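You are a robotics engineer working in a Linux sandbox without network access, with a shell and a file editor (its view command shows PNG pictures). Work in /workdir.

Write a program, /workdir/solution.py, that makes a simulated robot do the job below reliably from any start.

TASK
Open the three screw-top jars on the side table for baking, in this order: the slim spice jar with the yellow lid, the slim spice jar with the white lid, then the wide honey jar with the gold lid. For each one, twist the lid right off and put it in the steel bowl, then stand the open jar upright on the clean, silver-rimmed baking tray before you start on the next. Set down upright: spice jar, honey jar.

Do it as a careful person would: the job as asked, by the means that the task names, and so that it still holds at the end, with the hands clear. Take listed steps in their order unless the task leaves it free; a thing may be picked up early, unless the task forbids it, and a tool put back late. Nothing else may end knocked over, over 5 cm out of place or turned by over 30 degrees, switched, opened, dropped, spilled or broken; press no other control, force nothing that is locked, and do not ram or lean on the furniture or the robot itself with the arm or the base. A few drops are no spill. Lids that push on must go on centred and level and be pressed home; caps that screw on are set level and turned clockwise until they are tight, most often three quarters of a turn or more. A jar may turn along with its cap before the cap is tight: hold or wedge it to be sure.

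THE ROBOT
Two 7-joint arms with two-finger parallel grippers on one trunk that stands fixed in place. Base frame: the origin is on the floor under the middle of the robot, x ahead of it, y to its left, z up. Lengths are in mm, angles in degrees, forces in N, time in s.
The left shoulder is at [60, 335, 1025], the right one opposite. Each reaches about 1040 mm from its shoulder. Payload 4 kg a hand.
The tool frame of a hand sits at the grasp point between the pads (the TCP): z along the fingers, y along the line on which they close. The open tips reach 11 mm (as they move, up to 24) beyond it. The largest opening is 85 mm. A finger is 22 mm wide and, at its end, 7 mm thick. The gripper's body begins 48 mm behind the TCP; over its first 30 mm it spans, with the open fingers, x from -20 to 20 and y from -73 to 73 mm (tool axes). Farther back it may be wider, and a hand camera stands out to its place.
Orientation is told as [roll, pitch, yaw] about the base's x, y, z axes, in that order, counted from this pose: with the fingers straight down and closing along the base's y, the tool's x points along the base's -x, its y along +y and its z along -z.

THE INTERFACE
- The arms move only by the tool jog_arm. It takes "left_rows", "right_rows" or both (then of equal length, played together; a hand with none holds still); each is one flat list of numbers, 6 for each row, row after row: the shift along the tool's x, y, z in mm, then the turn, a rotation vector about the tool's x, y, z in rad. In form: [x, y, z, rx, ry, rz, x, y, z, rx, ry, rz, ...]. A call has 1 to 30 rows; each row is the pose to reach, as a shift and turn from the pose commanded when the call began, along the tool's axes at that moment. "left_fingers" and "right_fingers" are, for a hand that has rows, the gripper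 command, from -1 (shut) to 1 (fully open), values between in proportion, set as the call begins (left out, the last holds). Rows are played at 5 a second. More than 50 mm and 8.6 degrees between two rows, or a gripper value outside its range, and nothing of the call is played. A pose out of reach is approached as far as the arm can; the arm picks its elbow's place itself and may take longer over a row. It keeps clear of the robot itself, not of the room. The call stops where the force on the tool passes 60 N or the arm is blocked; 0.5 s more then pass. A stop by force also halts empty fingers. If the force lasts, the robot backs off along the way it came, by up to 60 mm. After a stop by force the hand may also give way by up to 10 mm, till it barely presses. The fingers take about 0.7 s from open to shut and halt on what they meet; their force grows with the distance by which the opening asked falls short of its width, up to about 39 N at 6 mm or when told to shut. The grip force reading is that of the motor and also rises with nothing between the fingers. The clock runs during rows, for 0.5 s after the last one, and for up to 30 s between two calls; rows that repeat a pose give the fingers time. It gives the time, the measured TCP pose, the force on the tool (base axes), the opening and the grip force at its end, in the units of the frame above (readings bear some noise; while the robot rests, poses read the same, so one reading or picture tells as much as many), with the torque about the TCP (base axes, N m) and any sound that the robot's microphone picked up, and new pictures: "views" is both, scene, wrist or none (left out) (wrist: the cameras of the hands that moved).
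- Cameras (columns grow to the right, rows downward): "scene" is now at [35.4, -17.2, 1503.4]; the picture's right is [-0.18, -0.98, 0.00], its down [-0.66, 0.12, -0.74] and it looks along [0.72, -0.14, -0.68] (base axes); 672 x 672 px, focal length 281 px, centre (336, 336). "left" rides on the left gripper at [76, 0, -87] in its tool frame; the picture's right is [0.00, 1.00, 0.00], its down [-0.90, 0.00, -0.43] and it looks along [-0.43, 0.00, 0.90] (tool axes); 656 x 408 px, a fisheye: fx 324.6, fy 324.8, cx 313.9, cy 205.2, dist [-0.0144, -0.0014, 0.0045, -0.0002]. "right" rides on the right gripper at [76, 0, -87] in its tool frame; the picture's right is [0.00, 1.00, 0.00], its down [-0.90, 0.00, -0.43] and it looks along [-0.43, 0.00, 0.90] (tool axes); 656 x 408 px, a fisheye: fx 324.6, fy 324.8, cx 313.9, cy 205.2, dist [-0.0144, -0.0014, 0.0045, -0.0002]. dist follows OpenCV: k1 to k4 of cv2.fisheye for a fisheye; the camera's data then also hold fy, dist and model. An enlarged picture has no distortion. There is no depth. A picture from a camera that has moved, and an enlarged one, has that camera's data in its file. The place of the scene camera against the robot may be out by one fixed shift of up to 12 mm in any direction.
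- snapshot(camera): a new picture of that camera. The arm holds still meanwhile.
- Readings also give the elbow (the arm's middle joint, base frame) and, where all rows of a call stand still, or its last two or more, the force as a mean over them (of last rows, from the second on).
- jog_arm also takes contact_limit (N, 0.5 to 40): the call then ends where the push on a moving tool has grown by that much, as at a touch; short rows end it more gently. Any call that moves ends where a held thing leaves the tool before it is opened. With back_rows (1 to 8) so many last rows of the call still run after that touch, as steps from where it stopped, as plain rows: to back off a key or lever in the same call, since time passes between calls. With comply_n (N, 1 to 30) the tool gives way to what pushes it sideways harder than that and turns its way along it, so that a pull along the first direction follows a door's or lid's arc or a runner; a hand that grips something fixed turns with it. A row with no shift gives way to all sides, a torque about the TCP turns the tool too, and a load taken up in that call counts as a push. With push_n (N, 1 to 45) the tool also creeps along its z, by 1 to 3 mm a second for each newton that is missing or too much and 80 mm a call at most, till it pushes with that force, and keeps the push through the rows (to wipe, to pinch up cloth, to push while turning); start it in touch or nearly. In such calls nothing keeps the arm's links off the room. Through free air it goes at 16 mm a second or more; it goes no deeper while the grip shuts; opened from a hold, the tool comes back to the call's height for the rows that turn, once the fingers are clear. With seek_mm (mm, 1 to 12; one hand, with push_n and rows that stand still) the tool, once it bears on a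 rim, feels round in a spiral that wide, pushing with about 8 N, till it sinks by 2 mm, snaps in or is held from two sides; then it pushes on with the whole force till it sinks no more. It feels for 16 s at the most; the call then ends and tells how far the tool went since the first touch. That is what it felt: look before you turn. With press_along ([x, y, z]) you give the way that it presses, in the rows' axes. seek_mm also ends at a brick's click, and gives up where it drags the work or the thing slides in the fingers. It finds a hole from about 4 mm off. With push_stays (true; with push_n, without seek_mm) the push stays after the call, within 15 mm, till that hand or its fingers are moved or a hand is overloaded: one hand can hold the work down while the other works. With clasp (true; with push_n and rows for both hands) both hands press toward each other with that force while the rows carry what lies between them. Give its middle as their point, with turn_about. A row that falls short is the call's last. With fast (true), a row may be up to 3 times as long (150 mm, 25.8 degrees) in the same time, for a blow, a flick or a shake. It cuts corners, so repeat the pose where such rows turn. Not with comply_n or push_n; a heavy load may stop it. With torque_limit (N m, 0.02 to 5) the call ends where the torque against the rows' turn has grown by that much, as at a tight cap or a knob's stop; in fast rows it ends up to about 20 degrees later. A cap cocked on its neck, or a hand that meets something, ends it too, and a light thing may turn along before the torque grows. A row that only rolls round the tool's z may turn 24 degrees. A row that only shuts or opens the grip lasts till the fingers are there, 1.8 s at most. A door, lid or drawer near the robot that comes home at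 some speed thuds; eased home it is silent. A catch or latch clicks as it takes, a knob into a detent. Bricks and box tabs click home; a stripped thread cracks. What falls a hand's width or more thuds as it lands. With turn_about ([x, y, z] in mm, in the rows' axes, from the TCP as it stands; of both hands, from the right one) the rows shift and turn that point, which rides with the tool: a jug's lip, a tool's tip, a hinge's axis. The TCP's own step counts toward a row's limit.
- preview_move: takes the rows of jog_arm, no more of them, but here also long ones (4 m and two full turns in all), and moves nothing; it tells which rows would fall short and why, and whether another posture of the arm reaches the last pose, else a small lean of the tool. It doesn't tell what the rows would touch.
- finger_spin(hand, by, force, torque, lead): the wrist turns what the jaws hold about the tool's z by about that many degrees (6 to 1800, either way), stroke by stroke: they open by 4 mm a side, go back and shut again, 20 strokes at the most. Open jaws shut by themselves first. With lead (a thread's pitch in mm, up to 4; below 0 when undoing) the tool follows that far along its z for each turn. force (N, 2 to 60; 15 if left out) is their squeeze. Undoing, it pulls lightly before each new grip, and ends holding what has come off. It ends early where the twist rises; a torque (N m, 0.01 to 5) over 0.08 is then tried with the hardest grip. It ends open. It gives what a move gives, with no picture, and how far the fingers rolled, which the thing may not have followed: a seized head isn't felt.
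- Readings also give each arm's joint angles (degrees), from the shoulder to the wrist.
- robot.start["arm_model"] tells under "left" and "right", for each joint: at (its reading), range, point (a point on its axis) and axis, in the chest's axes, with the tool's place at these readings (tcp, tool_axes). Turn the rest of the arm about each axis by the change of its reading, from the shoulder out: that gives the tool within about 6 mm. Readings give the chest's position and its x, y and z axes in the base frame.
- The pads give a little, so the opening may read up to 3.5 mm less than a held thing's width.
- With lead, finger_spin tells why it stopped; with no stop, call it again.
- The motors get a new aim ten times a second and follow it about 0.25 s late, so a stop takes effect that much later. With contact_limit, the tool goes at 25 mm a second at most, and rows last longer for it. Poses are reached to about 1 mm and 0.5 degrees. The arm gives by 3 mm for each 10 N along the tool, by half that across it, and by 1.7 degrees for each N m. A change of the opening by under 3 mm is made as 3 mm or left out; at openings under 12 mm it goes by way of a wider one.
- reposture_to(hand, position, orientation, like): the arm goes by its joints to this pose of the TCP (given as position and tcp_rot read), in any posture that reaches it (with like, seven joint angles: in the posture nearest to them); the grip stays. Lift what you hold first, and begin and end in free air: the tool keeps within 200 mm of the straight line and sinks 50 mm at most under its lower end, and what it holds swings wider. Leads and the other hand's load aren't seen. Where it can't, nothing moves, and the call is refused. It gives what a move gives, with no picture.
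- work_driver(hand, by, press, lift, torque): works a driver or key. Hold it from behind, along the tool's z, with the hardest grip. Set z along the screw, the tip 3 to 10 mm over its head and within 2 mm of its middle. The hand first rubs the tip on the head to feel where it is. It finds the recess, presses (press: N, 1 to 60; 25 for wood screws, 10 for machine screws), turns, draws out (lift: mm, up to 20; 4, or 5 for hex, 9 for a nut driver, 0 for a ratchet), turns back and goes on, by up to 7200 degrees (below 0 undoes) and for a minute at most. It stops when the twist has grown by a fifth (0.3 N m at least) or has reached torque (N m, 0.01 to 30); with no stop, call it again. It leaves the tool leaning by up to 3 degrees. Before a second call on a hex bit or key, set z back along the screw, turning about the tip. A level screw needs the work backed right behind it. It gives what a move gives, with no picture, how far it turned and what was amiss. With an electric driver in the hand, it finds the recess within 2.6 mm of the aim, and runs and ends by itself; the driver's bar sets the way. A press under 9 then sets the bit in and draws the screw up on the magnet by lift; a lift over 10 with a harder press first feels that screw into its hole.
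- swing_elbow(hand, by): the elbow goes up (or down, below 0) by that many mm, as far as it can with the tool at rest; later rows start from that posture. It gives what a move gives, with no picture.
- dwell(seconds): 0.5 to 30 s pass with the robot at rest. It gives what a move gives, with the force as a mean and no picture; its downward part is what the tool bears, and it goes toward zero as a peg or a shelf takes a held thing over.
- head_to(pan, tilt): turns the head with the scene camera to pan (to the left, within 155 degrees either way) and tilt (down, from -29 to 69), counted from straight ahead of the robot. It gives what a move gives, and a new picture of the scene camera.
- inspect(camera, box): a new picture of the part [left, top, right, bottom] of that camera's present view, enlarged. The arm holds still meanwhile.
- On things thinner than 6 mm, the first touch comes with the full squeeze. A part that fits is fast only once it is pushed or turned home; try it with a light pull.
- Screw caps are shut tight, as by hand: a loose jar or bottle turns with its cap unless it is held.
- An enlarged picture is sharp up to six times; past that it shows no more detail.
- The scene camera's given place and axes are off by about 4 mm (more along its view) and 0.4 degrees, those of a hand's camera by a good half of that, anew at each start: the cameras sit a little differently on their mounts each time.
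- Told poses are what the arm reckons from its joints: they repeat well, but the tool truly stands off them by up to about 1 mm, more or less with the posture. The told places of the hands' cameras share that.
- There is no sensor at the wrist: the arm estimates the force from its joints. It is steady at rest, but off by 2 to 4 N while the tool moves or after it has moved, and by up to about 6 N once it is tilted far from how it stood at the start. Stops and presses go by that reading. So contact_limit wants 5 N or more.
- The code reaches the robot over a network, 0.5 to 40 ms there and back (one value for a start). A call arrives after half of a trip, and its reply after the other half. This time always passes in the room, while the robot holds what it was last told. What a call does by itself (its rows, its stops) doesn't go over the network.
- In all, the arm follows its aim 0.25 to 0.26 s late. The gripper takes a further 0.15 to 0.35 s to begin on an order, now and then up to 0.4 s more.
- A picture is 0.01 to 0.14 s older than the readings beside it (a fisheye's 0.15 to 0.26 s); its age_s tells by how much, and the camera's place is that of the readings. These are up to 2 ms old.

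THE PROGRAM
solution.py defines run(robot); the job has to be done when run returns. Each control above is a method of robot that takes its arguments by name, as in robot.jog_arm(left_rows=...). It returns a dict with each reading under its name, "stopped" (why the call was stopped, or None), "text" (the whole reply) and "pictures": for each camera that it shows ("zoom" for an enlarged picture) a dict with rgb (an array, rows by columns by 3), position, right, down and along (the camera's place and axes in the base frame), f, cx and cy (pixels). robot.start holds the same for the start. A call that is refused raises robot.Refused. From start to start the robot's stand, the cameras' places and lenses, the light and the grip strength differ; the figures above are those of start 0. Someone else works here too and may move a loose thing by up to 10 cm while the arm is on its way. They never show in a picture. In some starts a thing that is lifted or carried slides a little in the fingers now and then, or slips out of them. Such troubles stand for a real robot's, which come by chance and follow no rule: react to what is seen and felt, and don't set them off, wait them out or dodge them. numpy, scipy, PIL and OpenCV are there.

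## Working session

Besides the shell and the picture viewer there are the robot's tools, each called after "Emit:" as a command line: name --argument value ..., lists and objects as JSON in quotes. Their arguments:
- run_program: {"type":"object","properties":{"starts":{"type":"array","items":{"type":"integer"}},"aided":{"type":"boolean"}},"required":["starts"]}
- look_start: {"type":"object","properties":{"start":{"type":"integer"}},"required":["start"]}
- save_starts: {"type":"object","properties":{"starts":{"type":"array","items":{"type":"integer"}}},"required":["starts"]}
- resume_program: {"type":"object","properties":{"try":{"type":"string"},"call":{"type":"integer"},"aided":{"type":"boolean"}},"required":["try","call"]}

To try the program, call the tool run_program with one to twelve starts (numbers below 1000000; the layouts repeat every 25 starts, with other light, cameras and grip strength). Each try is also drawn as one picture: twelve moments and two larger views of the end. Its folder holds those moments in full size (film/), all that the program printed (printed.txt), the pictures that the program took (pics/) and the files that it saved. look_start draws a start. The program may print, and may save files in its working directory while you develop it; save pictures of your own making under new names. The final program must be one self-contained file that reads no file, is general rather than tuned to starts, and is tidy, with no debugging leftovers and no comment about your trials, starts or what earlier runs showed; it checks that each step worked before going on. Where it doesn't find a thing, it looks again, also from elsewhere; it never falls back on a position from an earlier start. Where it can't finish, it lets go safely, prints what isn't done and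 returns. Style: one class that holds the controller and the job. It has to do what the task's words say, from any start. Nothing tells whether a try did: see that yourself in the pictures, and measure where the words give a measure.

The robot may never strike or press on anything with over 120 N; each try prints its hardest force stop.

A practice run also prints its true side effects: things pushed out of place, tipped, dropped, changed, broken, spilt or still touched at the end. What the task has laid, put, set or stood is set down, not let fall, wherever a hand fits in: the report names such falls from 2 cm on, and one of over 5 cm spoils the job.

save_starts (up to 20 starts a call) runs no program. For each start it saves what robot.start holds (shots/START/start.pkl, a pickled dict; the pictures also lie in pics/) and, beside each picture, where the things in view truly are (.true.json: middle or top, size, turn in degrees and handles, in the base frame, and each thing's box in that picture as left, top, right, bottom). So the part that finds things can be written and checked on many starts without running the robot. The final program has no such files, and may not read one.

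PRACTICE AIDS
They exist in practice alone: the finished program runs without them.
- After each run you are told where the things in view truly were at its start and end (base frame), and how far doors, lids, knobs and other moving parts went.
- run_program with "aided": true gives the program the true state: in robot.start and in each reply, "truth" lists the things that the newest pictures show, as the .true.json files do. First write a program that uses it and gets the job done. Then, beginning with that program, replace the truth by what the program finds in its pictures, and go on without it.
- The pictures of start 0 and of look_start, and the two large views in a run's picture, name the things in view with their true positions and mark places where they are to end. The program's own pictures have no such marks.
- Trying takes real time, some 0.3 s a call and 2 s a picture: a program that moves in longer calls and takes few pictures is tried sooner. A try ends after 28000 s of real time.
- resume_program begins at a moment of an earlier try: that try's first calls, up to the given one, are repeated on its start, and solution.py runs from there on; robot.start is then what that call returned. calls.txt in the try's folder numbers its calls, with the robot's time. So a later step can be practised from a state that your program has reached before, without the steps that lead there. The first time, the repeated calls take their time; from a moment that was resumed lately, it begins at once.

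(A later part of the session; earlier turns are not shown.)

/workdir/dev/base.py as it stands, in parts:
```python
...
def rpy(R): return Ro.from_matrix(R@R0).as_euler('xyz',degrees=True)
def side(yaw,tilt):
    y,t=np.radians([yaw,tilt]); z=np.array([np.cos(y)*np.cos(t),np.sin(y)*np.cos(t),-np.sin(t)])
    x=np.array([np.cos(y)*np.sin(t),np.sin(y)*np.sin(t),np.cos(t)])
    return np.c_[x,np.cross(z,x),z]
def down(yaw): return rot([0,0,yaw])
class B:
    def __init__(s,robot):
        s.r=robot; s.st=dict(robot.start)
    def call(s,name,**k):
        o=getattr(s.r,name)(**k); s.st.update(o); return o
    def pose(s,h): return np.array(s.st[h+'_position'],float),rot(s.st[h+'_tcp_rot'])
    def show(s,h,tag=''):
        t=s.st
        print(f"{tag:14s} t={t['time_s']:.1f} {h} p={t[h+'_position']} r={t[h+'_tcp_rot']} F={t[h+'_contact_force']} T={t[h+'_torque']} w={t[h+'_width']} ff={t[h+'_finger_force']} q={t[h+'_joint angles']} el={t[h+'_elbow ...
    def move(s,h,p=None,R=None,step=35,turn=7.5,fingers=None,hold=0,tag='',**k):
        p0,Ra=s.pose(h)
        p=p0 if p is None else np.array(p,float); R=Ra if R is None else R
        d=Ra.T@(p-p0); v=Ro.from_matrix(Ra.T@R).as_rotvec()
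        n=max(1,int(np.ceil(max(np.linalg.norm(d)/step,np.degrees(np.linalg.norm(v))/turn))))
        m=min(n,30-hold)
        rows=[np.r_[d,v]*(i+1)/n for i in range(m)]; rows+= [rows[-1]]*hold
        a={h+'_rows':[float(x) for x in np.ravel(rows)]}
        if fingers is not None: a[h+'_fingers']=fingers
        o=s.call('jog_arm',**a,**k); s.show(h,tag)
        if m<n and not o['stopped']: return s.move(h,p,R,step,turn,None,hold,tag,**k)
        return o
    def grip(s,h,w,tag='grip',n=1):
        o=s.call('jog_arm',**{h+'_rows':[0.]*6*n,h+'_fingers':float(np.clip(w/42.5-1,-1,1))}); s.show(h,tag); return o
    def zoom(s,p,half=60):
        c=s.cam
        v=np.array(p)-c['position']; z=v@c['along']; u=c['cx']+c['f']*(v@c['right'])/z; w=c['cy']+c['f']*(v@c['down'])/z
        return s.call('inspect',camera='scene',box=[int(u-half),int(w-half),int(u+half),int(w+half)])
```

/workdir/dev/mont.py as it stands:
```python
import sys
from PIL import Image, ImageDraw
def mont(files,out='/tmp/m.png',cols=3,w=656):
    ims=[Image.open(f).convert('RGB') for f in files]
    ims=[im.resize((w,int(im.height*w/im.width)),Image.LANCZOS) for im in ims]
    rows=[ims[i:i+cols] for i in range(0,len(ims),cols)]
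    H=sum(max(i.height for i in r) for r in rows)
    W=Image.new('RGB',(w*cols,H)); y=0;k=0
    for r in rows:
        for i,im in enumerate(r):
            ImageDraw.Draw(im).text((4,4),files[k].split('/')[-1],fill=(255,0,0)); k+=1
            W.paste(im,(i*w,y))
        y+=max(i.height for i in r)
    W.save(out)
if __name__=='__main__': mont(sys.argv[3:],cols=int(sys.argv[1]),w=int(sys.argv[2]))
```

View /tmp/m.png

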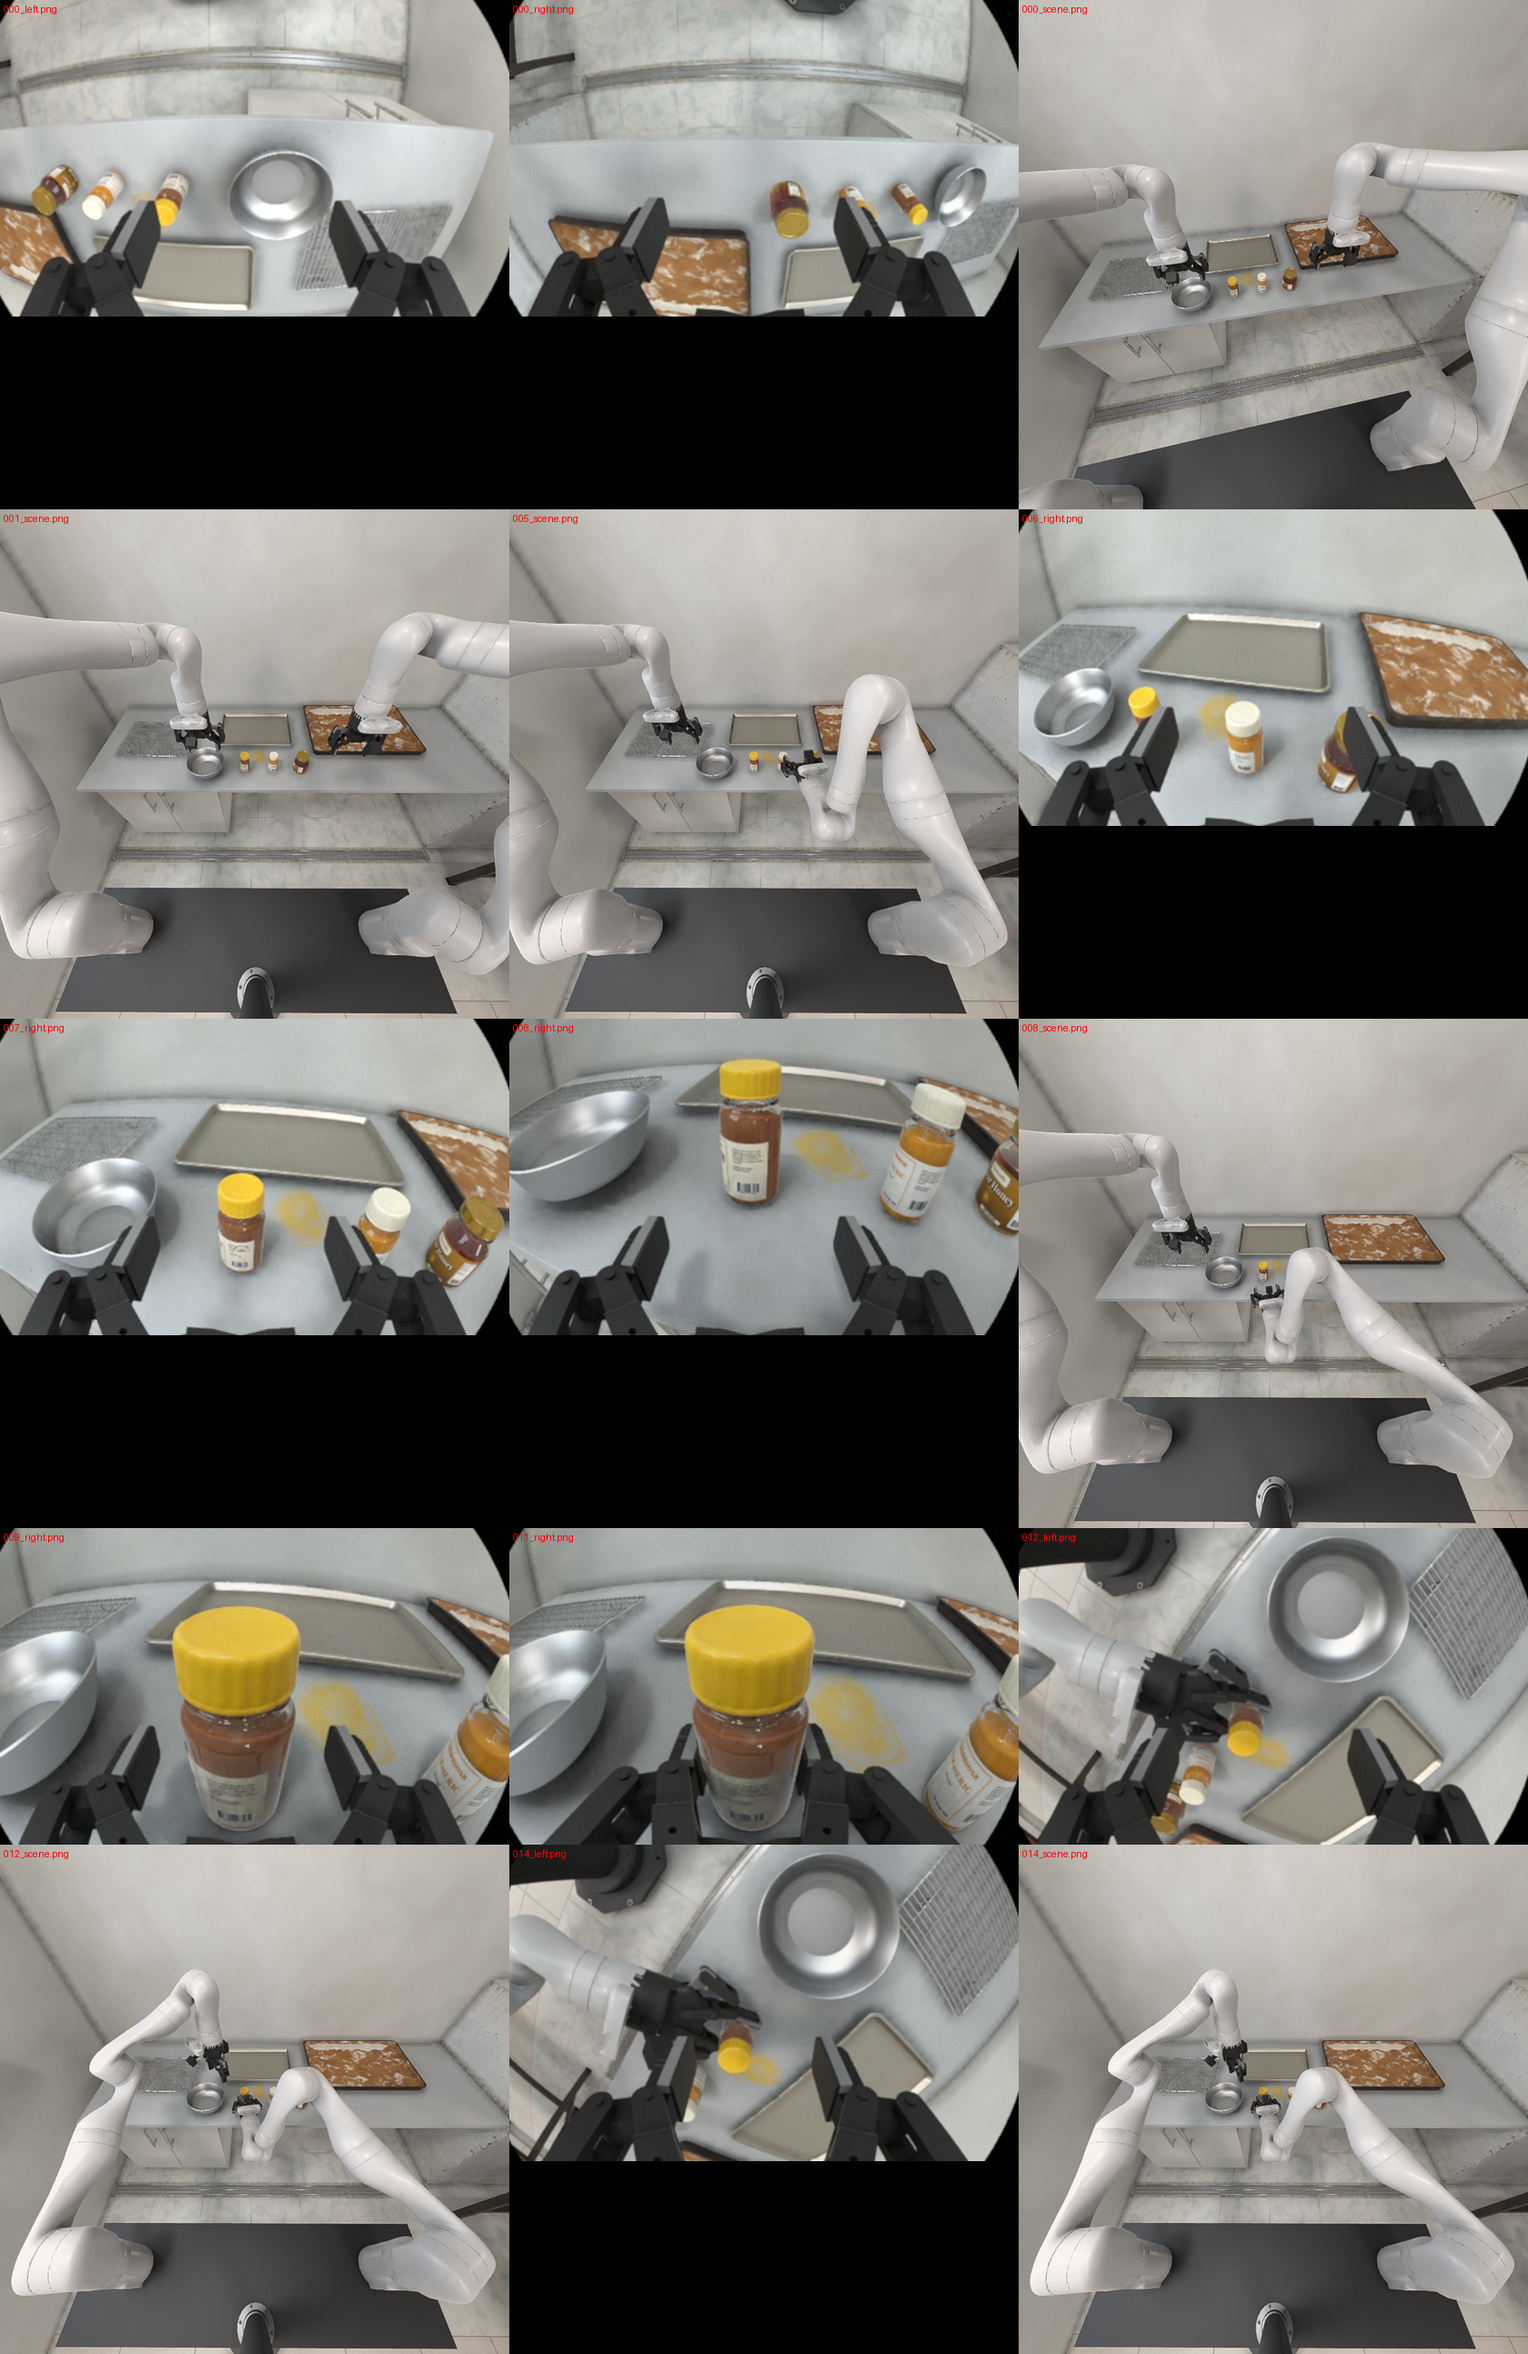

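```bash
cd /workdir; cat > dev/e1.py <<'E'
def run(robot):
    b=B(robot)
    T=robot.start['truth']
    lids=sorted([np.array(t['centre']) for t in T if t['name']=='lid'],key=lambda p:-p[1])
    o=b.call('head_to',pan=0,tilt=50); b.cam=o['pictures']['scene']
    b.move('left',[600,250,980],down(90))
    b.move('left',[680,200,980],down(180),views='both')
    R=side(10,12)
    o=b.call('reposture_to',hand='right',position=[560,-120,900],orientation=[float(x) for x in rpy(R)],like=[15,60,-40,125,-30,-90,25])
    j=lids[0].copy(); j[2]=730
    a=np.array([np.cos(np.radians(10)),np.sin(np.radians(10)),0])
    b.move('right',j-90*a+[0,0,100],R)
    b.move('right',j-90*a,R)
    b.move('right',j,R,step=20)
    b.grip('right',0)
    l=lids[0].copy()
    b.move('left',l+[0,0,120],down(190),views='both')
    b.grip('left',60)
    b.move('left',l+[0,0,50],down(190),views='both')
    b.move('left',l+[0,0,14],down(190),step=10,views='both')
    b.zoom(l)
    b.call('snapshot',camera='right')
    b.grip('left',0)
    b.call('snapshot',camera='right');b.call('snapshot',camera='left')
    b.show('right')
    o=b.call('finger_spin',hand='left',by=-40,force=40,lead=-3); print(o['text'])
    b.call('snapshot',camera='right');b.call('snapshot',camera='left'); b.zoom(l)
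E
cat dev/base.py dev/e1.py > solution.py
```

```text
(no output)
```

Emit:
run_program --starts '[0]' --aided true

```text
start 0: the program ran to its end; ended at 45 s after 21 calls; force stops 0; side effects: spice jar is still touched; picture: runs/003_start0/film.png
truly, at the start (base frame, mm): spice jar middle [670.0, 50.0, 740.0], turned 180.0 degrees; baking tray top [950.0, 0.0, 694.0], turned -90.0 degrees; spice jar middle [670.0, -80.0, 740.0], turned 180.0 degrees; honey jar middle [670.0, -210.0, 738.0], turned 180.0 degrees; lid middle [670.0, 50.0, 784.0], turned 180.0 degrees; lid middle [670.0, -210.0, 782.0], turned 180.0 degrees; steel bowl middle [670.0, 230.0, 720.0], turned 180.0 degrees; lid middle [670.0, -80.0, 784.0], turned 180.0 degrees
truly, at the end (base frame, mm): spice jar middle [670.0, 50.0, 740.0], turned -180.0 degrees; baking tray top [950.0, 0.0, 694.0], turned -90.0 degrees; spice jar middle [670.0, -80.0, 740.0], turned 180.0 degrees; honey jar middle [670.0, -210.0, 738.0], turned 180.0 degrees; lid middle [670.0, 50.0, 785.0], turned -139.0 degrees; lid middle [670.0, -80.0, 784.0], turned 180.0 degrees; steel bowl middle [670.0, 230.0, 720.0], turned 180.0 degrees; lid middle [670.0, -210.0, 782.0], turned 180.0 degrees; baking tray middle [950.0, 0.0, 699.0], turned -90.0 degrees
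            t=21.9 right p=[670.1, 49.5, 729.6] r=[0.1, 77.8, -170.1] F=[0.7, -2.5, 2.0] T=[-0.41, 0.2, 0.22] w=85.2 ff=0.1 q=[31.2, 82.4, -22.3, 93.4, -27.3, -83.2, 22.2] el=[419.9, -118.9, 1082.9] stop=None
grip           t=23.7 right p=[669.8, 50.5, 730.4] r=[-0.1, 77.9, -170.1] F=[0.0, -1.5, 4.2] T=[-0.47, 0.1, 0.01] w=42.0 ff=38.7 q=[31.2, 82.4, -22.1, 93.4, -27.1, -83.2, 22.1] el=[418.9, -118.9, 1083.0] stop=None
               t=25.2 left p=[671.5, 49.9, 903.7] r=[-0.4, 0.1, -169.9] F=[1.2, 1.3, -2.4] T=[-0.14, 0.41, -0.03] w=85.2 ff=0.0 q=[27.1, 58.9, 8.8, 36.4, -7.2, 85.2, -32.0] el=[383.1, 170.0, 1241.2] stop=None
grip           t=26.6 left p=[671.1, 50.4, 903.4] r=[-0.3, 0.0, -170.0] F=[0.2, 2.0, -3.1] T=[-0.08, 0.11, 0.07] w=60.4 ff=0.1 q=[27.1, 58.8, 8.7, 36.7, -7.2, 85.0, -31.8] el=[382.8, 170.8, 1242.0] stop=None
               t=27.4 left p=[670.4, 49.0, 834.2] r=[0.2, 0.0, -170.0] F=[0.3, 0.9, 0.1] T=[0.12, 0.18, 0.17] w=60.4 ff=0.0 q=[27.2, 61.1, 8.1, 44.6, -7.6, 74.6, -31.2] el=[391.1, 165.9, 1227.0] stop=None
               t=28.8 left p=[669.5, 50.3, 797.3] r=[0.2, 0.0, -170.0] F=[-0.3, 0.8, 0.5] T=[-0.03, 0.0, 0.1] w=60.4 ff=0.1 q=[27.2, 63.0, 7.9, 47.3, -7.7, 70.0, -30.9] el=[396.0, 162.9, 1215.1] stop=None
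grip           t=30.1 left p=[669.8, 49.9, 797.6] r=[0.1, 0.1, -170.0] F=[2.5, -1.7, -0.2] T=[0.07, 0.37, 0.08] w=39.1 ff=38.7 q=[27.3, 63.1, 8.0, 47.2, -7.6, 70.1, -31.1] el=[395.9, 161.9, 1214.9] stop=None
               t=30.1 right p=[669.7, 50.4, 730.4] r=[0.3, 77.9, -169.7] F=[-0.4, -1.3, 5.4] T=[-0.53, 0.16, -0.02] w=42.0 ff=38.5 q=[31.3, 82.4, -22.1, 93.4, -27.1, -83.2, 22.1] el=[418.9, -118.9, 1083.0] stop=None
time_s: 44.5
left_position: [669.8, 49.5, 798.3]
left_tcp_rot: [0.4, 0.0, -130.7]
left_contact_force: [1.3, -0.5, -1.7]
left_mean force: [1.4, -0.57, -1.67]
left_torque: [0.05, 0.08, 0.06]
left_width: 58.0
left_finger_force: 0.0
left_joint angles: [29.9, 63.1, 15.5, 47.8, -14.8, 70.3, -67.1]
left_elbow: [389.0, 148.1, 1213.7]
right_position: [669.8, 50.4, 730.3]
right_tcp_rot: [-0.2, 77.9, -170.2]
right_contact_force: [0.7, -2.1, 5.7]
right_mean force: [0.78, -2.07, 5.63]
right_torque: [-0.42, 0.31, 0.17]
right_width: 42.0
right_finger_force: 38.2
right_joint angles: [31.3, 82.4, -22.1, 93.4, -27.2, -83.2, 22.1]
right_elbow: [418.9, -118.9, 1083.0]
chest position: [-0.0, 0.1, 1024.9]
chest axes: [[1.0, 0.0, 0.0001], [0.0, 1.0, 0.0], [-0.0001, 0.0, 1.0]]
head pan, tilt: [-0.1, 50.0]
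fingers rolled: -40.0
strokes: 2
```

```bash
cd /workdir; tail -5 runs/003_start0/printed.txt; cat runs/003_start0/calls.txt | tr '\n' ';'; python3 dev/mont.py 3 560 $(ls runs/003_start0/pics/*.png | grep -v 000_ | grep -v scene| head -15)
```

```text
chest position: [-0.0, 0.1, 1024.9]
chest axes: [[1.0, 0.0, 0.0001], [0.0, 1.0, 0.0], [-0.0001, 0.0, 1.0]]
head pan, tilt: [-0.1, 50.0]
fingers rolled: -40.0
strokes: 2
1 1.2 s head_to;2 4.4 s jog_arm;3 7.5 s jog_arm;4 17.6 s reposture_to;5 19.3 s jog_arm;6 20.4 s jog_arm;7 21.9 s jog_arm;8 23.7 s jog_arm;9 25.2 s jog_arm;10 26.6 s jog_arm;11 27.4 s jog_arm;12 28.8 s jog_arm;13 28.8 s inspect;14 28.8 s snapshot;15 30.1 s jog_arm;16 30.1 s snapshot;17 30.2 s snapshot;18 44.5 s finger_spin;19 44.5 s snapshot;20 44.5 s snapshot;21 44.5 s inspect;
```

View /tmp/m.png

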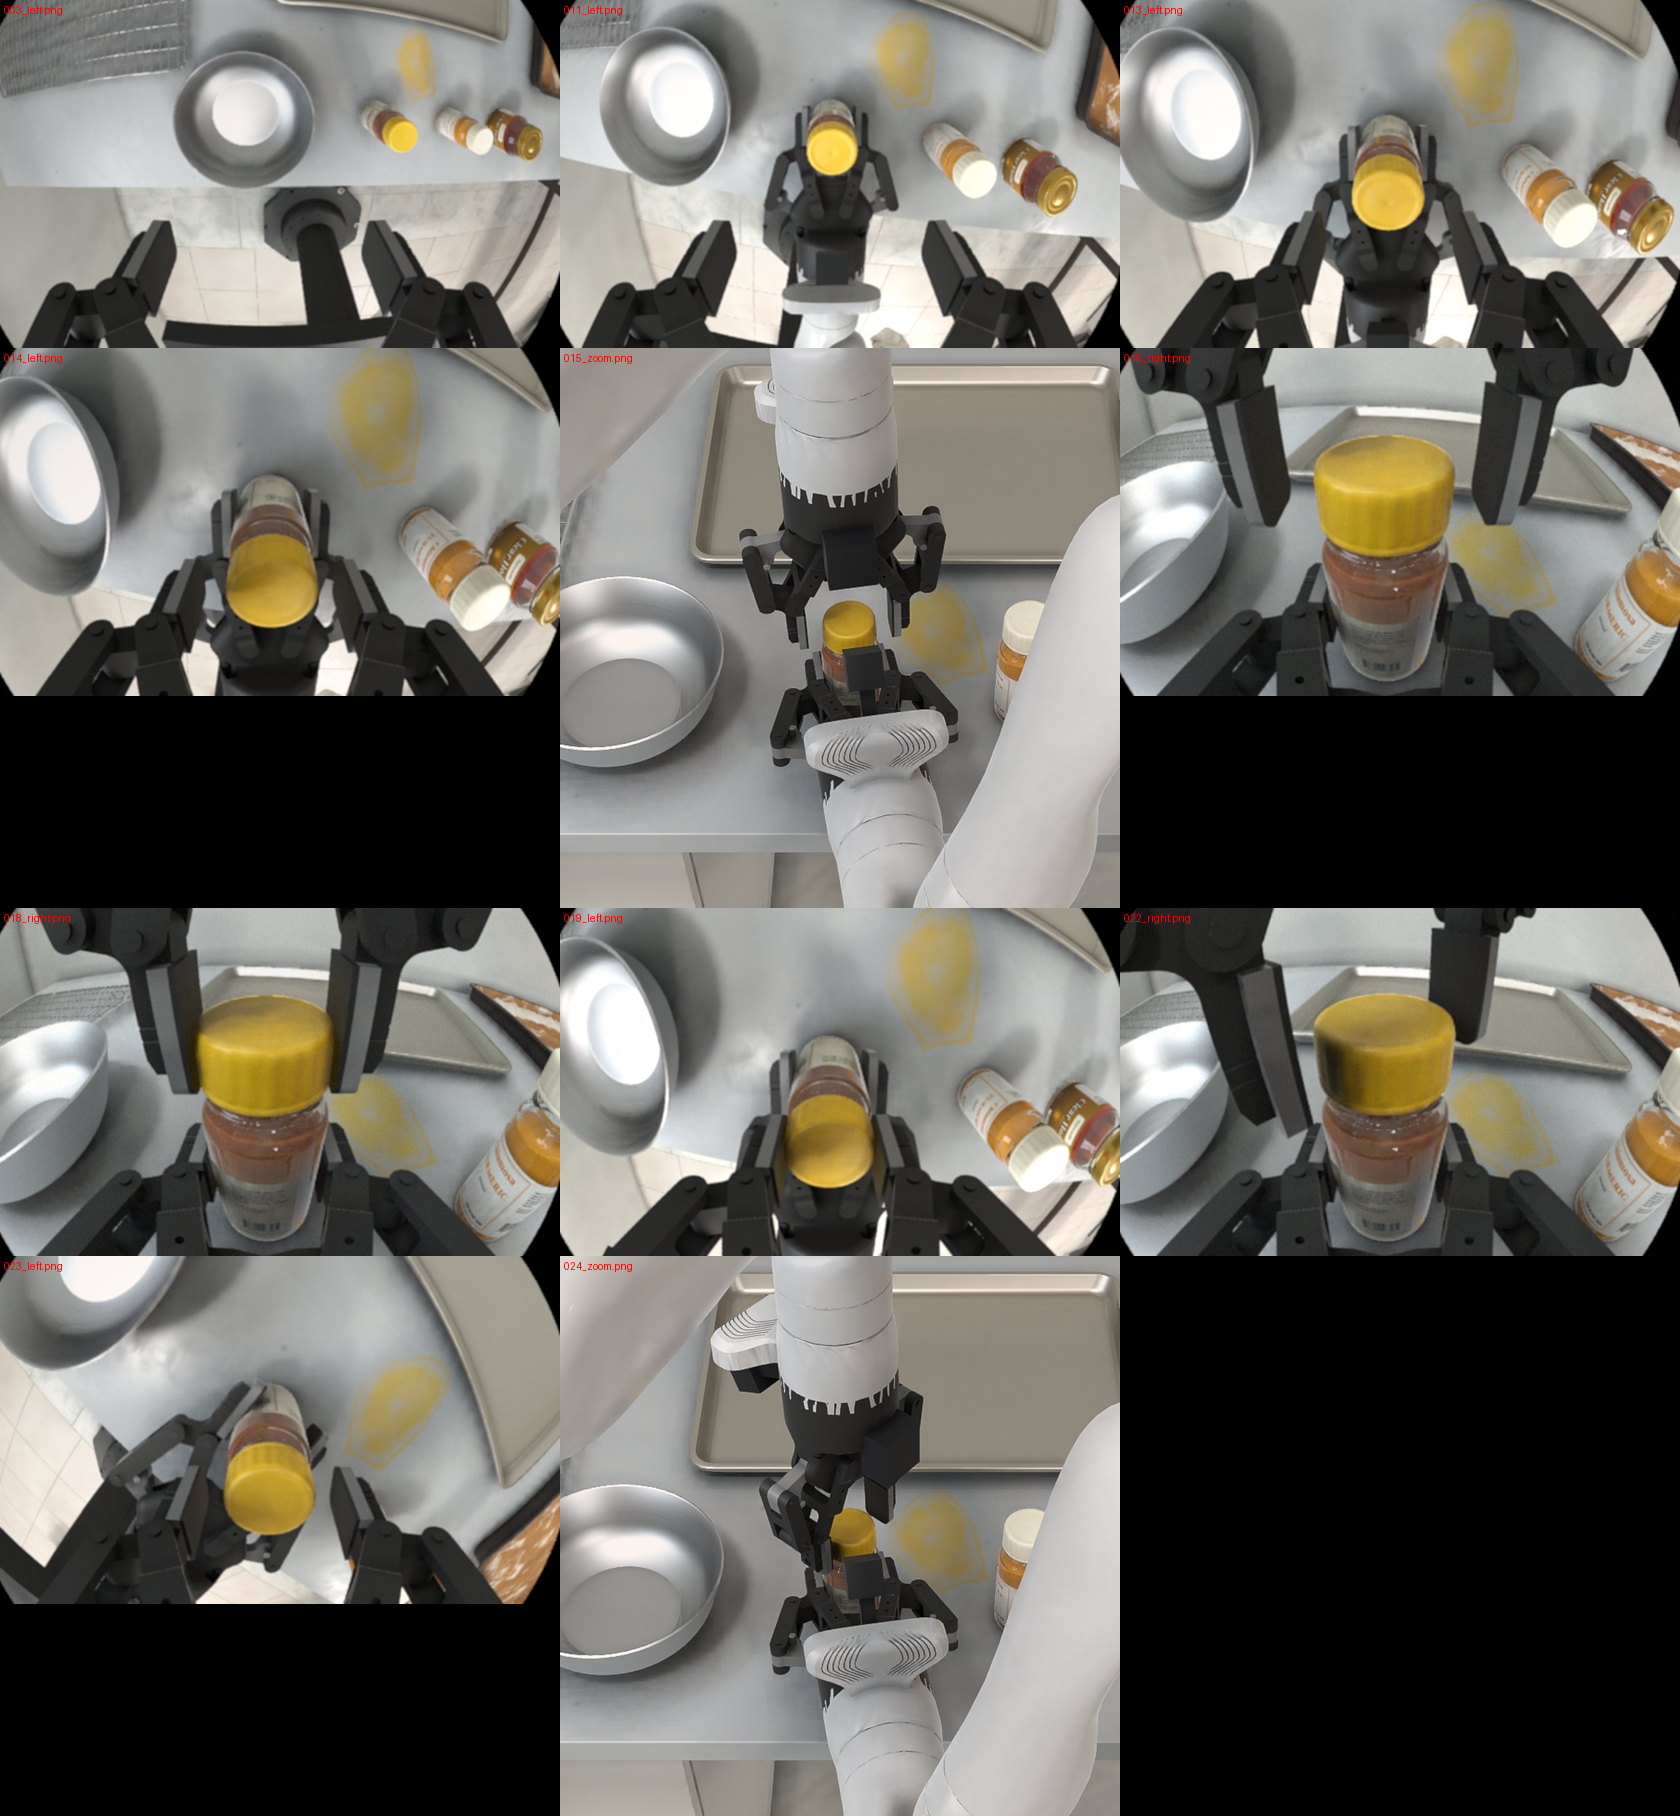

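```bash
cd /workdir; cat > dev/e1.py <<'E'
def run(robot):
    b=B(robot)
    p,_=b.pose('left')
    def tr(o): print('    ',[(t['name'],t['centre'],t['yaw'],t['tilt']) for t in o.get('truth',[]) if 'centre' in t and abs(t['centre'][1]-50)<30])
    for k in range(9):
        b.grip('left',50)
        b.move('left',p,down(150),tag='back')
        b.grip('left',0)
        p1=p+[0,0,0.6]
        o=b.move('left',p1,down(230),tag='turn',hold=2); b.show('right')
        o=b.move('left',p1+[0,0,3],down(230),tag='pull',hold=3,views='wrist'); b.show('right'); tr(o)
        F=o['left_contact_force']
        b.move('left',p1,down(230),tag='relax',hold=2)
        p=p1
E
cat dev/base.py dev/e1.py > solution.py
```

```text
(no output)
```

Emit:
resume_program --try "runs/003_start0" --call 15 --aided true

```text
start 0: the program ran to its end; ended at 137 s after 54 calls; force stops 0; side effects: spice jar is still touched; spice jar/cap is still touched; picture: runs/004_start0/film.png
truly, at the start (base frame, mm): spice jar middle [670.0, 50.0, 740.0], turned 180.0 degrees; baking tray top [950.0, 0.0, 694.0], turned -90.0 degrees; spice jar middle [670.0, -80.0, 740.0], turned 180.0 degrees; honey jar middle [670.0, -210.0, 738.0], turned 180.0 degrees; lid middle [670.0, 50.0, 784.0], turned 180.0 degrees; lid middle [670.0, -210.0, 782.0], turned 180.0 degrees; steel bowl middle [670.0, 230.0, 720.0], turned 180.0 degrees; lid middle [670.0, -80.0, 784.0], turned 180.0 degrees
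truly, at the end (base frame, mm): spice jar middle [667.0, 49.0, 748.0], turned -152.0 degrees; baking tray top [950.0, 0.0, 694.0], turned -90.0 degrees; spice jar middle [670.0, -80.0, 740.0], turned 180.0 degrees; honey jar middle [670.0, -210.0, 738.0], turned 180.0 degrees; lid middle [667.0, 48.0, 795.0], turned -179.0 degrees; lid middle [670.0, -80.0, 784.0], turned 180.0 degrees; steel bowl middle [670.0, 230.0, 720.0], turned 180.0 degrees; lid middle [670.0, -210.0, 782.0], turned 180.0 degrees; baking tray middle [950.0, 0.0, 699.0], turned -90.0 degrees
=[669.2, 49.1, 803.5] r=[0.2, -0.3, -130.1] F=[1.2, 11.3, -1.9] T=[-0.53, -0.28, -0.12] w=38.4 ff=38.2 q=[28.8, 62.7, 12.4, 47.1, -12.1, 71.0, -68.9] el=[390.8, 154.9, 1216.1] stop=None
               t=124.1 right p=[673.4, 51.4, 738.0] r=[-6.9, 78.1, -175.1] F=[-1.1, -10.3, 0.0] T=[0.29, 0.2, 0.08] w=41.2 ff=39.0 q=[30.3, 81.3, -21.5, 94.6, -24.5, -82.3, 20.3] el=[421.9, -126.1, 1090.0] stop=None
     [('spice jar', [669.0, 50.0, 749.0], -152.0, 2), ('lid', [668.0, 48.0, 796.0], -155.0, 2)]
relax          t=125.2 left p=[669.3, 49.3, 803.3] r=[0.1, -0.3, -130.0] F=[0.8, 11.1, -0.8] T=[-0.59, -0.28, -0.14] w=38.4 ff=37.9 q=[28.8, 62.8, 12.5, 47.0, -12.1, 71.2, -69.1] el=[391.0, 154.0, 1216.0] stop=None
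grip           t=127.2 left p=[669.4, 52.0, 803.9] r=[0.5, -0.7, -130.1] F=[0.1, 0.3, -0.5] T=[0.09, -0.04, 0.04] w=50.4 ff=0.0 q=[28.3, 62.4, 12.2, 47.9, -12.3, 70.4, -68.4] el=[391.0, 158.0, 1219.0] stop=None
back           t=129.9 left p=[667.8, 43.6, 801.3] r=[-0.9, -0.9, 150.0] F=[0.0, 3.5, 0.0] T=[0.32, 0.0, 0.16] w=50.9 ff=2.5 q=[24.8, 64.1, -2.2, 44.2, 3.0, 72.6, 3.2] el=[406.0, 176.0, 1209.1] stop=None
grip           t=131.6 left p=[670.1, 46.7, 802.5] r=[-1.3, -0.6, 150.3] F=[2.0, 8.1, 0.7] T=[0.19, -0.15, 0.19] w=38.9 ff=37.9 q=[24.8, 63.7, -2.0, 44.7, 3.2, 72.1, 3.1] el=[404.9, 177.0, 1210.8] stop=None
turn           t=134.7 left p=[671.0, 51.0, 802.4] r=[0.2, 0.2, -130.3] F=[2.8, 9.4, 0.8] T=[0.36, -0.38, 0.02] w=38.9 ff=38.6 q=[28.8, 62.7, 12.5, 47.4, -11.6, 70.5, -68.9] el=[391.1, 153.9, 1216.0] stop=None
               t=134.7 right p=[672.5, 50.1, 735.2] r=[-4.1, 77.7, -172.3] F=[-1.0, -10.1, 0.2] T=[0.13, 0.84, 0.06] w=41.2 ff=38.8 q=[30.3, 81.3, -21.4, 94.8, -24.8, -81.9, 20.7] el=[422.1, -125.1, 1090.9] stop=None
pull           t=136.0 left p=[670.1, 51.4, 804.4] r=[0.2, 0.4, -129.9] F=[4.5, 10.5, -2.3] T=[0.21, -0.41, -0.03] w=38.4 ff=38.5 q=[29.0, 62.5, 12.6, 47.5, -11.6, 70.6, -69.3] el=[390.1, 153.8, 1217.9] stop=None
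               t=136.0 right p=[672.2, 50.8, 737.4] r=[-4.8, 77.8, -172.9] F=[-1.0, -11.8, 1.7] T=[0.31, 0.63, 0.33] w=41.2 ff=38.6 q=[30.3, 81.1, -21.5, 94.9, -24.7, -82.1, 20.6] el=[422.3, -125.1, 1091.9] stop=None
     [('spice jar', [667.0, 49.0, 749.0], -152.0, 2), ('lid', [667.0, 48.0, 795.0], -179.0, 2)]
relax          t=137.1 left p=[669.9, 50.7, 803.3] r=[0.0, 0.1, -129.7] F=[4.9, 10.8, -1.6] T=[0.23, -0.33, 0.03] w=38.4 ff=38.4 q=[28.8, 62.9, 12.6, 46.9, -11.7, 71.2, -69.4] el=[391.1, 154.0, 1216.0] stop=None
```

```bash
cd /workdir; cut -c1-140 runs/004_start0/printed.txt | grep -v '^grip' | sed 's/ q=.*//'
```

```text
back           t=33.0 left p=[669.4, 50.2, 797.6] r=[-0.2, 0.1, 149.8] F=[1.0, -0.2, -2.1] T=[0.09, 0.27, 0.2] w=49.9 ff=0.2
turn           t=38.1 left p=[670.0, 49.4, 797.8] r=[-0.3, -0.1, -130.0] F=[1.1, 0.3, -3.7] T=[0.14, -0.04, 0.01] w=38.9 ff=39.3
               t=38.1 right p=[669.5, 50.2, 730.3] r=[-0.1, 77.8, -170.2] F=[0.8, -0.5, 4.7] T=[-0.42, 0.15, 0.0] w=42.0 ff=38.7
pull           t=39.4 left p=[669.6, 49.9, 800.0] r=[0.0, 0.0, -130.0] F=[0.9, -0.6, -9.1] T=[0.3, -0.11, 0.12] w=38.9 ff=39.1
               t=39.4 right p=[669.6, 51.0, 732.4] r=[0.5, 78.1, -169.5] F=[-0.8, -0.6, 7.6] T=[-0.5, 0.07, 0.04] w=42.0 ff=38.9
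     [('spice jar', [670.0, 51.0, 742.0], -180.0, 0), ('lid', [670.0, 51.0, 788.0], -100.0, 0)]
relax          t=40.6 left p=[669.8, 49.6, 798.9] r=[-0.1, -0.1, -130.0] F=[1.1, 0.0, -6.7] T=[0.19, 0.16, 0.25] w=38.9 ff=39.0
back           t=46.0 left p=[669.8, 50.6, 800.7] r=[0.4, 0.2, 150.2] F=[0.0, -0.6, -0.9] T=[0.12, 0.2, -0.01] w=50.9 ff=0.1
turn           t=51.0 left p=[669.8, 49.4, 801.9] r=[0.5, 0.0, -130.1] F=[-1.0, -1.1, 4.3] T=[-0.33, 0.23, 0.04] w=38.9 ff=38.9
               t=51.0 right p=[669.9, 50.2, 730.2] r=[0.3, 77.8, -169.7] F=[2.7, 0.2, 4.6] T=[-0.59, 0.24, 0.12] w=42.0 ff=38.6
pull           t=52.3 left p=[670.0, 49.3, 802.0] r=[0.3, 0.0, -130.1] F=[-2.4, -0.2, 5.3] T=[-0.49, -0.02, 0.12] w=38.9 ff=38.7
               t=52.3 right p=[669.9, 50.2, 730.3] r=[0.0, 77.7, -170.0] F=[3.1, 0.0, 5.1] T=[-0.54, 0.34, 0.14] w=42.0 ff=38.3
     [('spice jar', [670.0, 50.0, 740.0], -180.0, 0), ('lid', [670.0, 50.0, 786.0], -20.0, 0)]
relax          t=53.4 left p=[670.2, 49.0, 802.0] r=[0.1, 0.1, -129.5] F=[-1.9, -1.1, 9.1] T=[-0.47, 0.14, 0.12] w=38.9 ff=38.4
back           t=57.6 left p=[669.7, 52.5, 791.7] r=[-0.5, -0.9, 149.7] F=[-1.0, 0.8, 0.4] T=[-0.07, -0.01, 0.1] w=49.9 ff=0.1
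turn           t=62.5 left p=[669.0, 49.9, 794.1] r=[-0.2, -0.3, -130.1] F=[-0.3, -1.4, -6.0] T=[-0.36, 0.0, -0.11] w=38.9 ff=38.5
               t=62.5 right p=[669.7, 52.1, 732.3] r=[-1.3, 78.2, -171.2] F=[2.7, 1.3, 6.1] T=[-0.28, 0.08, 0.09] w=42.0 ff=38.6
pull           t=63.8 left p=[669.3, 51.0, 797.9] r=[-0.2, -0.1, -129.5] F=[1.3, -1.2, -11.3] T=[-0.38, 0.01, -0.03] w=38.9 ff=37.7
               t=63.8 right p=[670.3, 52.9, 735.9] r=[-2.0, 78.4, -171.8] F=[0.9, 1.5, 10.0] T=[-0.37, 0.1, 0.07] w=42.0 ff=38.0
     [('spice jar', [670.0, 53.0, 746.0], -180.0, 1), ('lid', [670.0, 53.0, 793.0], 61.0, 1)]
relax          t=64.9 left p=[669.5, 50.6, 798.7] r=[-0.2, 0.1, -129.9] F=[1.2, -1.7, -13.3] T=[-0.3, -0.05, 0.05] w=38.9 ff=37.9
back           t=69.8 left p=[672.6, 49.3, 811.9] r=[-1.1, 0.5, 149.5] F=[0.4, 0.8, -0.2] T=[-0.13, 0.06, -0.07] w=50.4 ff=0.0
turn           t=74.5 left p=[672.1, 51.9, 812.5] r=[-0.3, 0.8, -129.8] F=[-2.7, 2.4, 15.6] T=[0.4, 0.31, 0.02] w=39.1 ff=38.5
               t=74.5 right p=[669.4, 50.2, 730.1] r=[-0.4, 77.9, -170.3] F=[1.4, 0.7, 4.6] T=[-0.39, 0.36, -0.07] w=42.0 ff=38.7
pull           t=75.8 left p=[672.3, 51.7, 812.4] r=[-0.1, 0.2, -129.7] F=[-3.3, 5.2, 27.7] T=[0.53, 0.62, 0.04] w=39.1 ff=39.0
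               t=75.8 right p=[669.5, 49.9, 730.1] r=[-0.8, 77.9, -170.7] F=[1.9, 0.1, 3.7] T=[-0.33, 0.38, -0.08] w=42.0 ff=38.4
     [('spice jar', [670.0, 50.0, 740.0], -180.0, 0), ('lid', [670.0, 50.0, 788.0], 142.0, 1)]
relax          t=77.0 left p=[672.6, 51.1, 811.6] r=[0.9, -0.1, -130.1] F=[-5.3, 9.2, 42.4] T=[0.34, 0.59, 0.09] w=39.1 ff=38.6
back           t=81.8 left p=[666.2, 46.9, 771.9] r=[0.4, -0.3, 150.1] F=[3.1, 2.9, 6.4] T=[0.0, 0.01, 0.07] w=50.9 ff=2.4
turn           t=86.5 left p=[662.2, 45.6, 784.1] r=[-1.3, -1.0, -131.8] F=[-1.2, -0.7, -14.7] T=[-0.07, 0.24, -0.86] w=42.4 ff=36.1
               t=86.5 right p=[671.7, 53.2, 737.9] r=[-1.7, 78.4, -170.0] F=[3.3, -0.5, 12.9] T=[-0.29, 0.19, 0.96] w=41.2 ff=38.8
pull           t=87.8 left p=[662.5, 48.6, 785.6] r=[-1.0, -0.9, -130.6] F=[-2.3, -4.0, -14.9] T=[-0.24, 0.42, -0.91] w=42.4 ff=36.0
               t=87.8 right p=[672.0, 56.2, 739.0] r=[-1.1, 78.5, -169.1] F=[4.3, 2.5, 12.9] T=[-0.39, 0.18, 1.08] w=41.2 ff=38.0
     [('spice jar', [667.0, 55.0, 750.0], -152.0, 1), ('lid', [667.0, 55.0, 798.0], 170.0, 1)]
relax          t=89.4 left p=[664.4, 49.6, 786.5] r=[-1.4, -0.6, -129.7] F=[0.8, -0.8, -5.2] T=[0.2, 0.31, 0.03] w=42.4 ff=36.2
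back           t=93.7 left p=[668.1, 50.4, 799.7] r=[-0.2, -0.1, 149.8] F=[1.8, 0.2, -0.9] T=[0.09, 0.33, 0.08] w=49.9 ff=0.0
turn           t=97.8 left p=[670.1, 53.8, 800.4] r=[-0.2, -0.1, -129.6] F=[2.0, 7.4, -0.9] T=[0.08, 0.1, 0.09] w=38.9 ff=38.3
               t=97.8 right p=[672.8, 53.7, 738.1] r=[-3.5, 78.4, -171.6] F=[-0.6, -6.7, 0.8] T=[-0.2, 0.16, -0.18] w=41.2 ff=38.7
pull           t=99.2 left p=[670.7, 51.8, 802.8] r=[-0.3, 0.1, -129.8] F=[2.9, 9.6, -2.7] T=[0.12, 0.21, 0.01] w=38.9 ff=38.8
               t=99.2 right p=[673.7, 51.8, 739.0] r=[-4.4, 78.5, -172.6] F=[-2.3, -9.6, 0.5] T=[-0.06, -0.09, -0.16] w=41.2 ff=38.9
     [('spice jar', [669.0, 51.0, 750.0], -152.0, 1), ('lid', [668.0, 50.0, 800.0], -122.0, 0)]
relax          t=100.3 left p=[670.3, 50.8, 801.9] r=[-0.4, 0.3, -129.8] F=[0.8, 8.8, -1.1] T=[0.73, -0.09, -0.05] w=38.9 ff=39.0
back           t=105.4 left p=[669.1, 42.4, 801.7] r=[0.8, 0.6, 149.3] F=[0.2, 6.7, -3.6] T=[0.14, -0.01, 0.16] w=51.1 ff=2.8
turn           t=110.3 left p=[671.2, 49.4, 802.4] r=[1.0, 0.1, -130.3] F=[1.3, 10.4, -1.0] T=[-0.22, -0.85, -0.12] w=39.1 ff=38.2
               t=110.3 right p=[673.1, 50.0, 736.8] r=[-8.2, 77.6, -176.3] F=[-1.7, -12.2, 1.4] T=[0.44, 0.57, 0.24] w=41.2 ff=38.8
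pull           t=111.6 left p=[670.4, 50.3, 803.3] r=[0.0, 0.0, -130.0] F=[4.2, 10.8, -1.3] T=[-0.38, -0.89, -0.12] w=38.9 ff=37.4
               t=111.6 right p=[672.2, 51.0, 737.7] r=[-9.1, 77.6, -177.1] F=[-3.4, -12.3, 3.0] T=[0.56, 0.65, 0.22] w=41.2 ff=39.4
     [('spice jar', [668.0, 50.0, 749.0], -152.0, 3), ('lid', [667.0, 47.0, 797.0], -135.0, 3)]
relax          t=112.8 left p=[670.5, 50.0, 802.6] r=[0.0, -0.1, -130.0] F=[3.7, 10.9, -0.8] T=[-0.4, -0.82, 0.03] w=38.9 ff=37.8
back           t=118.1 left p=[664.3, 42.8, 799.8] r=[-0.7, -2.2, 150.5] F=[2.3, 7.9, -0.3] T=[0.2, -0.1, 0.13] w=51.6 ff=4.2
turn           t=122.8 left p=[668.8, 47.9, 802.1] r=[0.3, -0.4, -129.9] F=[1.5, 12.6, 0.0] T=[-0.44, -0.12, -0.14] w=38.4 ff=38.6
               t=122.8 right p=[673.0, 50.5, 735.9] r=[-6.2, 78.1, -174.4] F=[-1.3, -12.1, -1.2] T=[0.29, 0.12, 0.16] w=41.2 ff=39.0
pull           t=124.1 left p=[669.2, 49.1, 803.5] r=[0.2, -0.3, -130.1] F=[1.2, 11.3, -1.9] T=[-0.53, -0.28, -0.12] w=38.4 ff=38.2
               t=124.1 right p=[673.4, 51.4, 738.0] r=[-6.9, 78.1, -175.1] F=[-1.1, -10.3, 0.0] T=[0.29, 0.2, 0.08] w=41.2 ff=39.0
     [('spice jar', [669.0, 50.0, 749.0], -152.0, 2), ('lid', [668.0, 48.0, 796.0], -155.0, 2)]
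relax          t=125.2 left p=[669.3, 49.3, 803.3] r=[0.1, -0.3, -130.0] F=[0.8, 11.1, -0.8] T=[-0.59, -0.28, -0.14] w=38.4 ff=37.9
back           t=129.9 left p=[667.8, 43.6, 801.3] r=[-0.9, -0.9, 150.0] F=[0.0, 3.5, 0.0] T=[0.32, 0.0, 0.16] w=50.9 ff=2.5
turn           t=134.7 left p=[671.0, 51.0, 802.4] r=[0.2, 0.2, -130.3] F=[2.8, 9.4, 0.8] T=[0.36, -0.38, 0.02] w=38.9 ff=38.6
               t=134.7 right p=[672.5, 50.1, 735.2] r=[-4.1, 77.7, -172.3] F=[-1.0, -10.1, 0.2] T=[0.13, 0.84, 0.06] w=41.2 ff=38.8
pull           t=136.0 left p=[670.1, 51.4, 804.4] r=[0.2, 0.4, -129.9] F=[4.5, 10.5, -2.3] T=[0.21, -0.41, -0.03] w=38.4 ff=38.5
               t=136.0 right p=[672.2, 50.8, 737.4] r=[-4.8, 77.8, -172.9] F=[-1.0, -11.8, 1.7] T=[0.31, 0.63, 0.33] w=41.2 ff=38.6
     [('spice jar', [667.0, 49.0, 749.0], -152.0, 2), ('lid', [667.0, 48.0, 795.0], -179.0, 2)]
relax          t=137.1 left p=[669.9, 50.7, 803.3] r=[0.0, 0.1, -129.7] F=[4.9, 10.8, -1.6] T=[0.23, -0.33, 0.03] w=38.4 ff=38.4
```

```bash
cd /workdir; python3 - <<'E'
s=open('dev/base.py').read()
s=s.replace("s.r=robot; s.st=dict(robot.start)","s.r=robot; s.st=dict(robot.start); s.aim={h:s.pose(h) for h in ('left','right')}")
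s=s.replace("s.st.update(o); return o","s.st.update(o)\n        if 'hand' in k: s.aim[k['hand']]=s.pose(k['hand'])\n        return o")
s=s.replace("hold=0,tag='',**k):\n        p0,Ra=s.pose(h)","hold=0,tag='',free=True,**k):\n        p0,Ra=s.pose(h) if free else s.aim[h]")
s=s.replace("        if m<n and not","        s.aim[h]=s.pose(h) if o['stopped'] or m<n else (p,R)\n        if m<n and not")
s=s.replace("None,hold,tag,**k)","None,hold,tag,free,**k)")
s=s.replace(""" q={t[h+'_joint angles']} el={t[h+'_elbow']}""","""{(' q='+str(np.round(t[h+'_joint angles']))+' el='+str(np.round(t[h+'_elbow']))) if s.q else ''}""").replace("class B:\n","class B:\n    q=False\n").replace("{tag:14s}","{tag:6s}")
open('dev/base.py','w').write(s)
E
cat > dev/e1.py <<'E'
def run(robot):
    b=B(robot)
    p,_=b.pose('left')
    def tr(o): print('    ',[(t['name'],t['centre'],t['yaw'],t['tilt']) for t in o.get('truth',[]) if 'centre' in t and abs(t['centre'][1]-50)<30])
    b.grip('left',52)
    b.move('left',p,down(150),tag='back')
    o=b.call('finger_spin',hand='left',by=-900,force=40,lead=-4); print(o['text']); 
    tr(b.call('snapshot',camera='right'))
E
cat dev/base.py dev/e1.py > solution.py
```

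```text
(no output)
```

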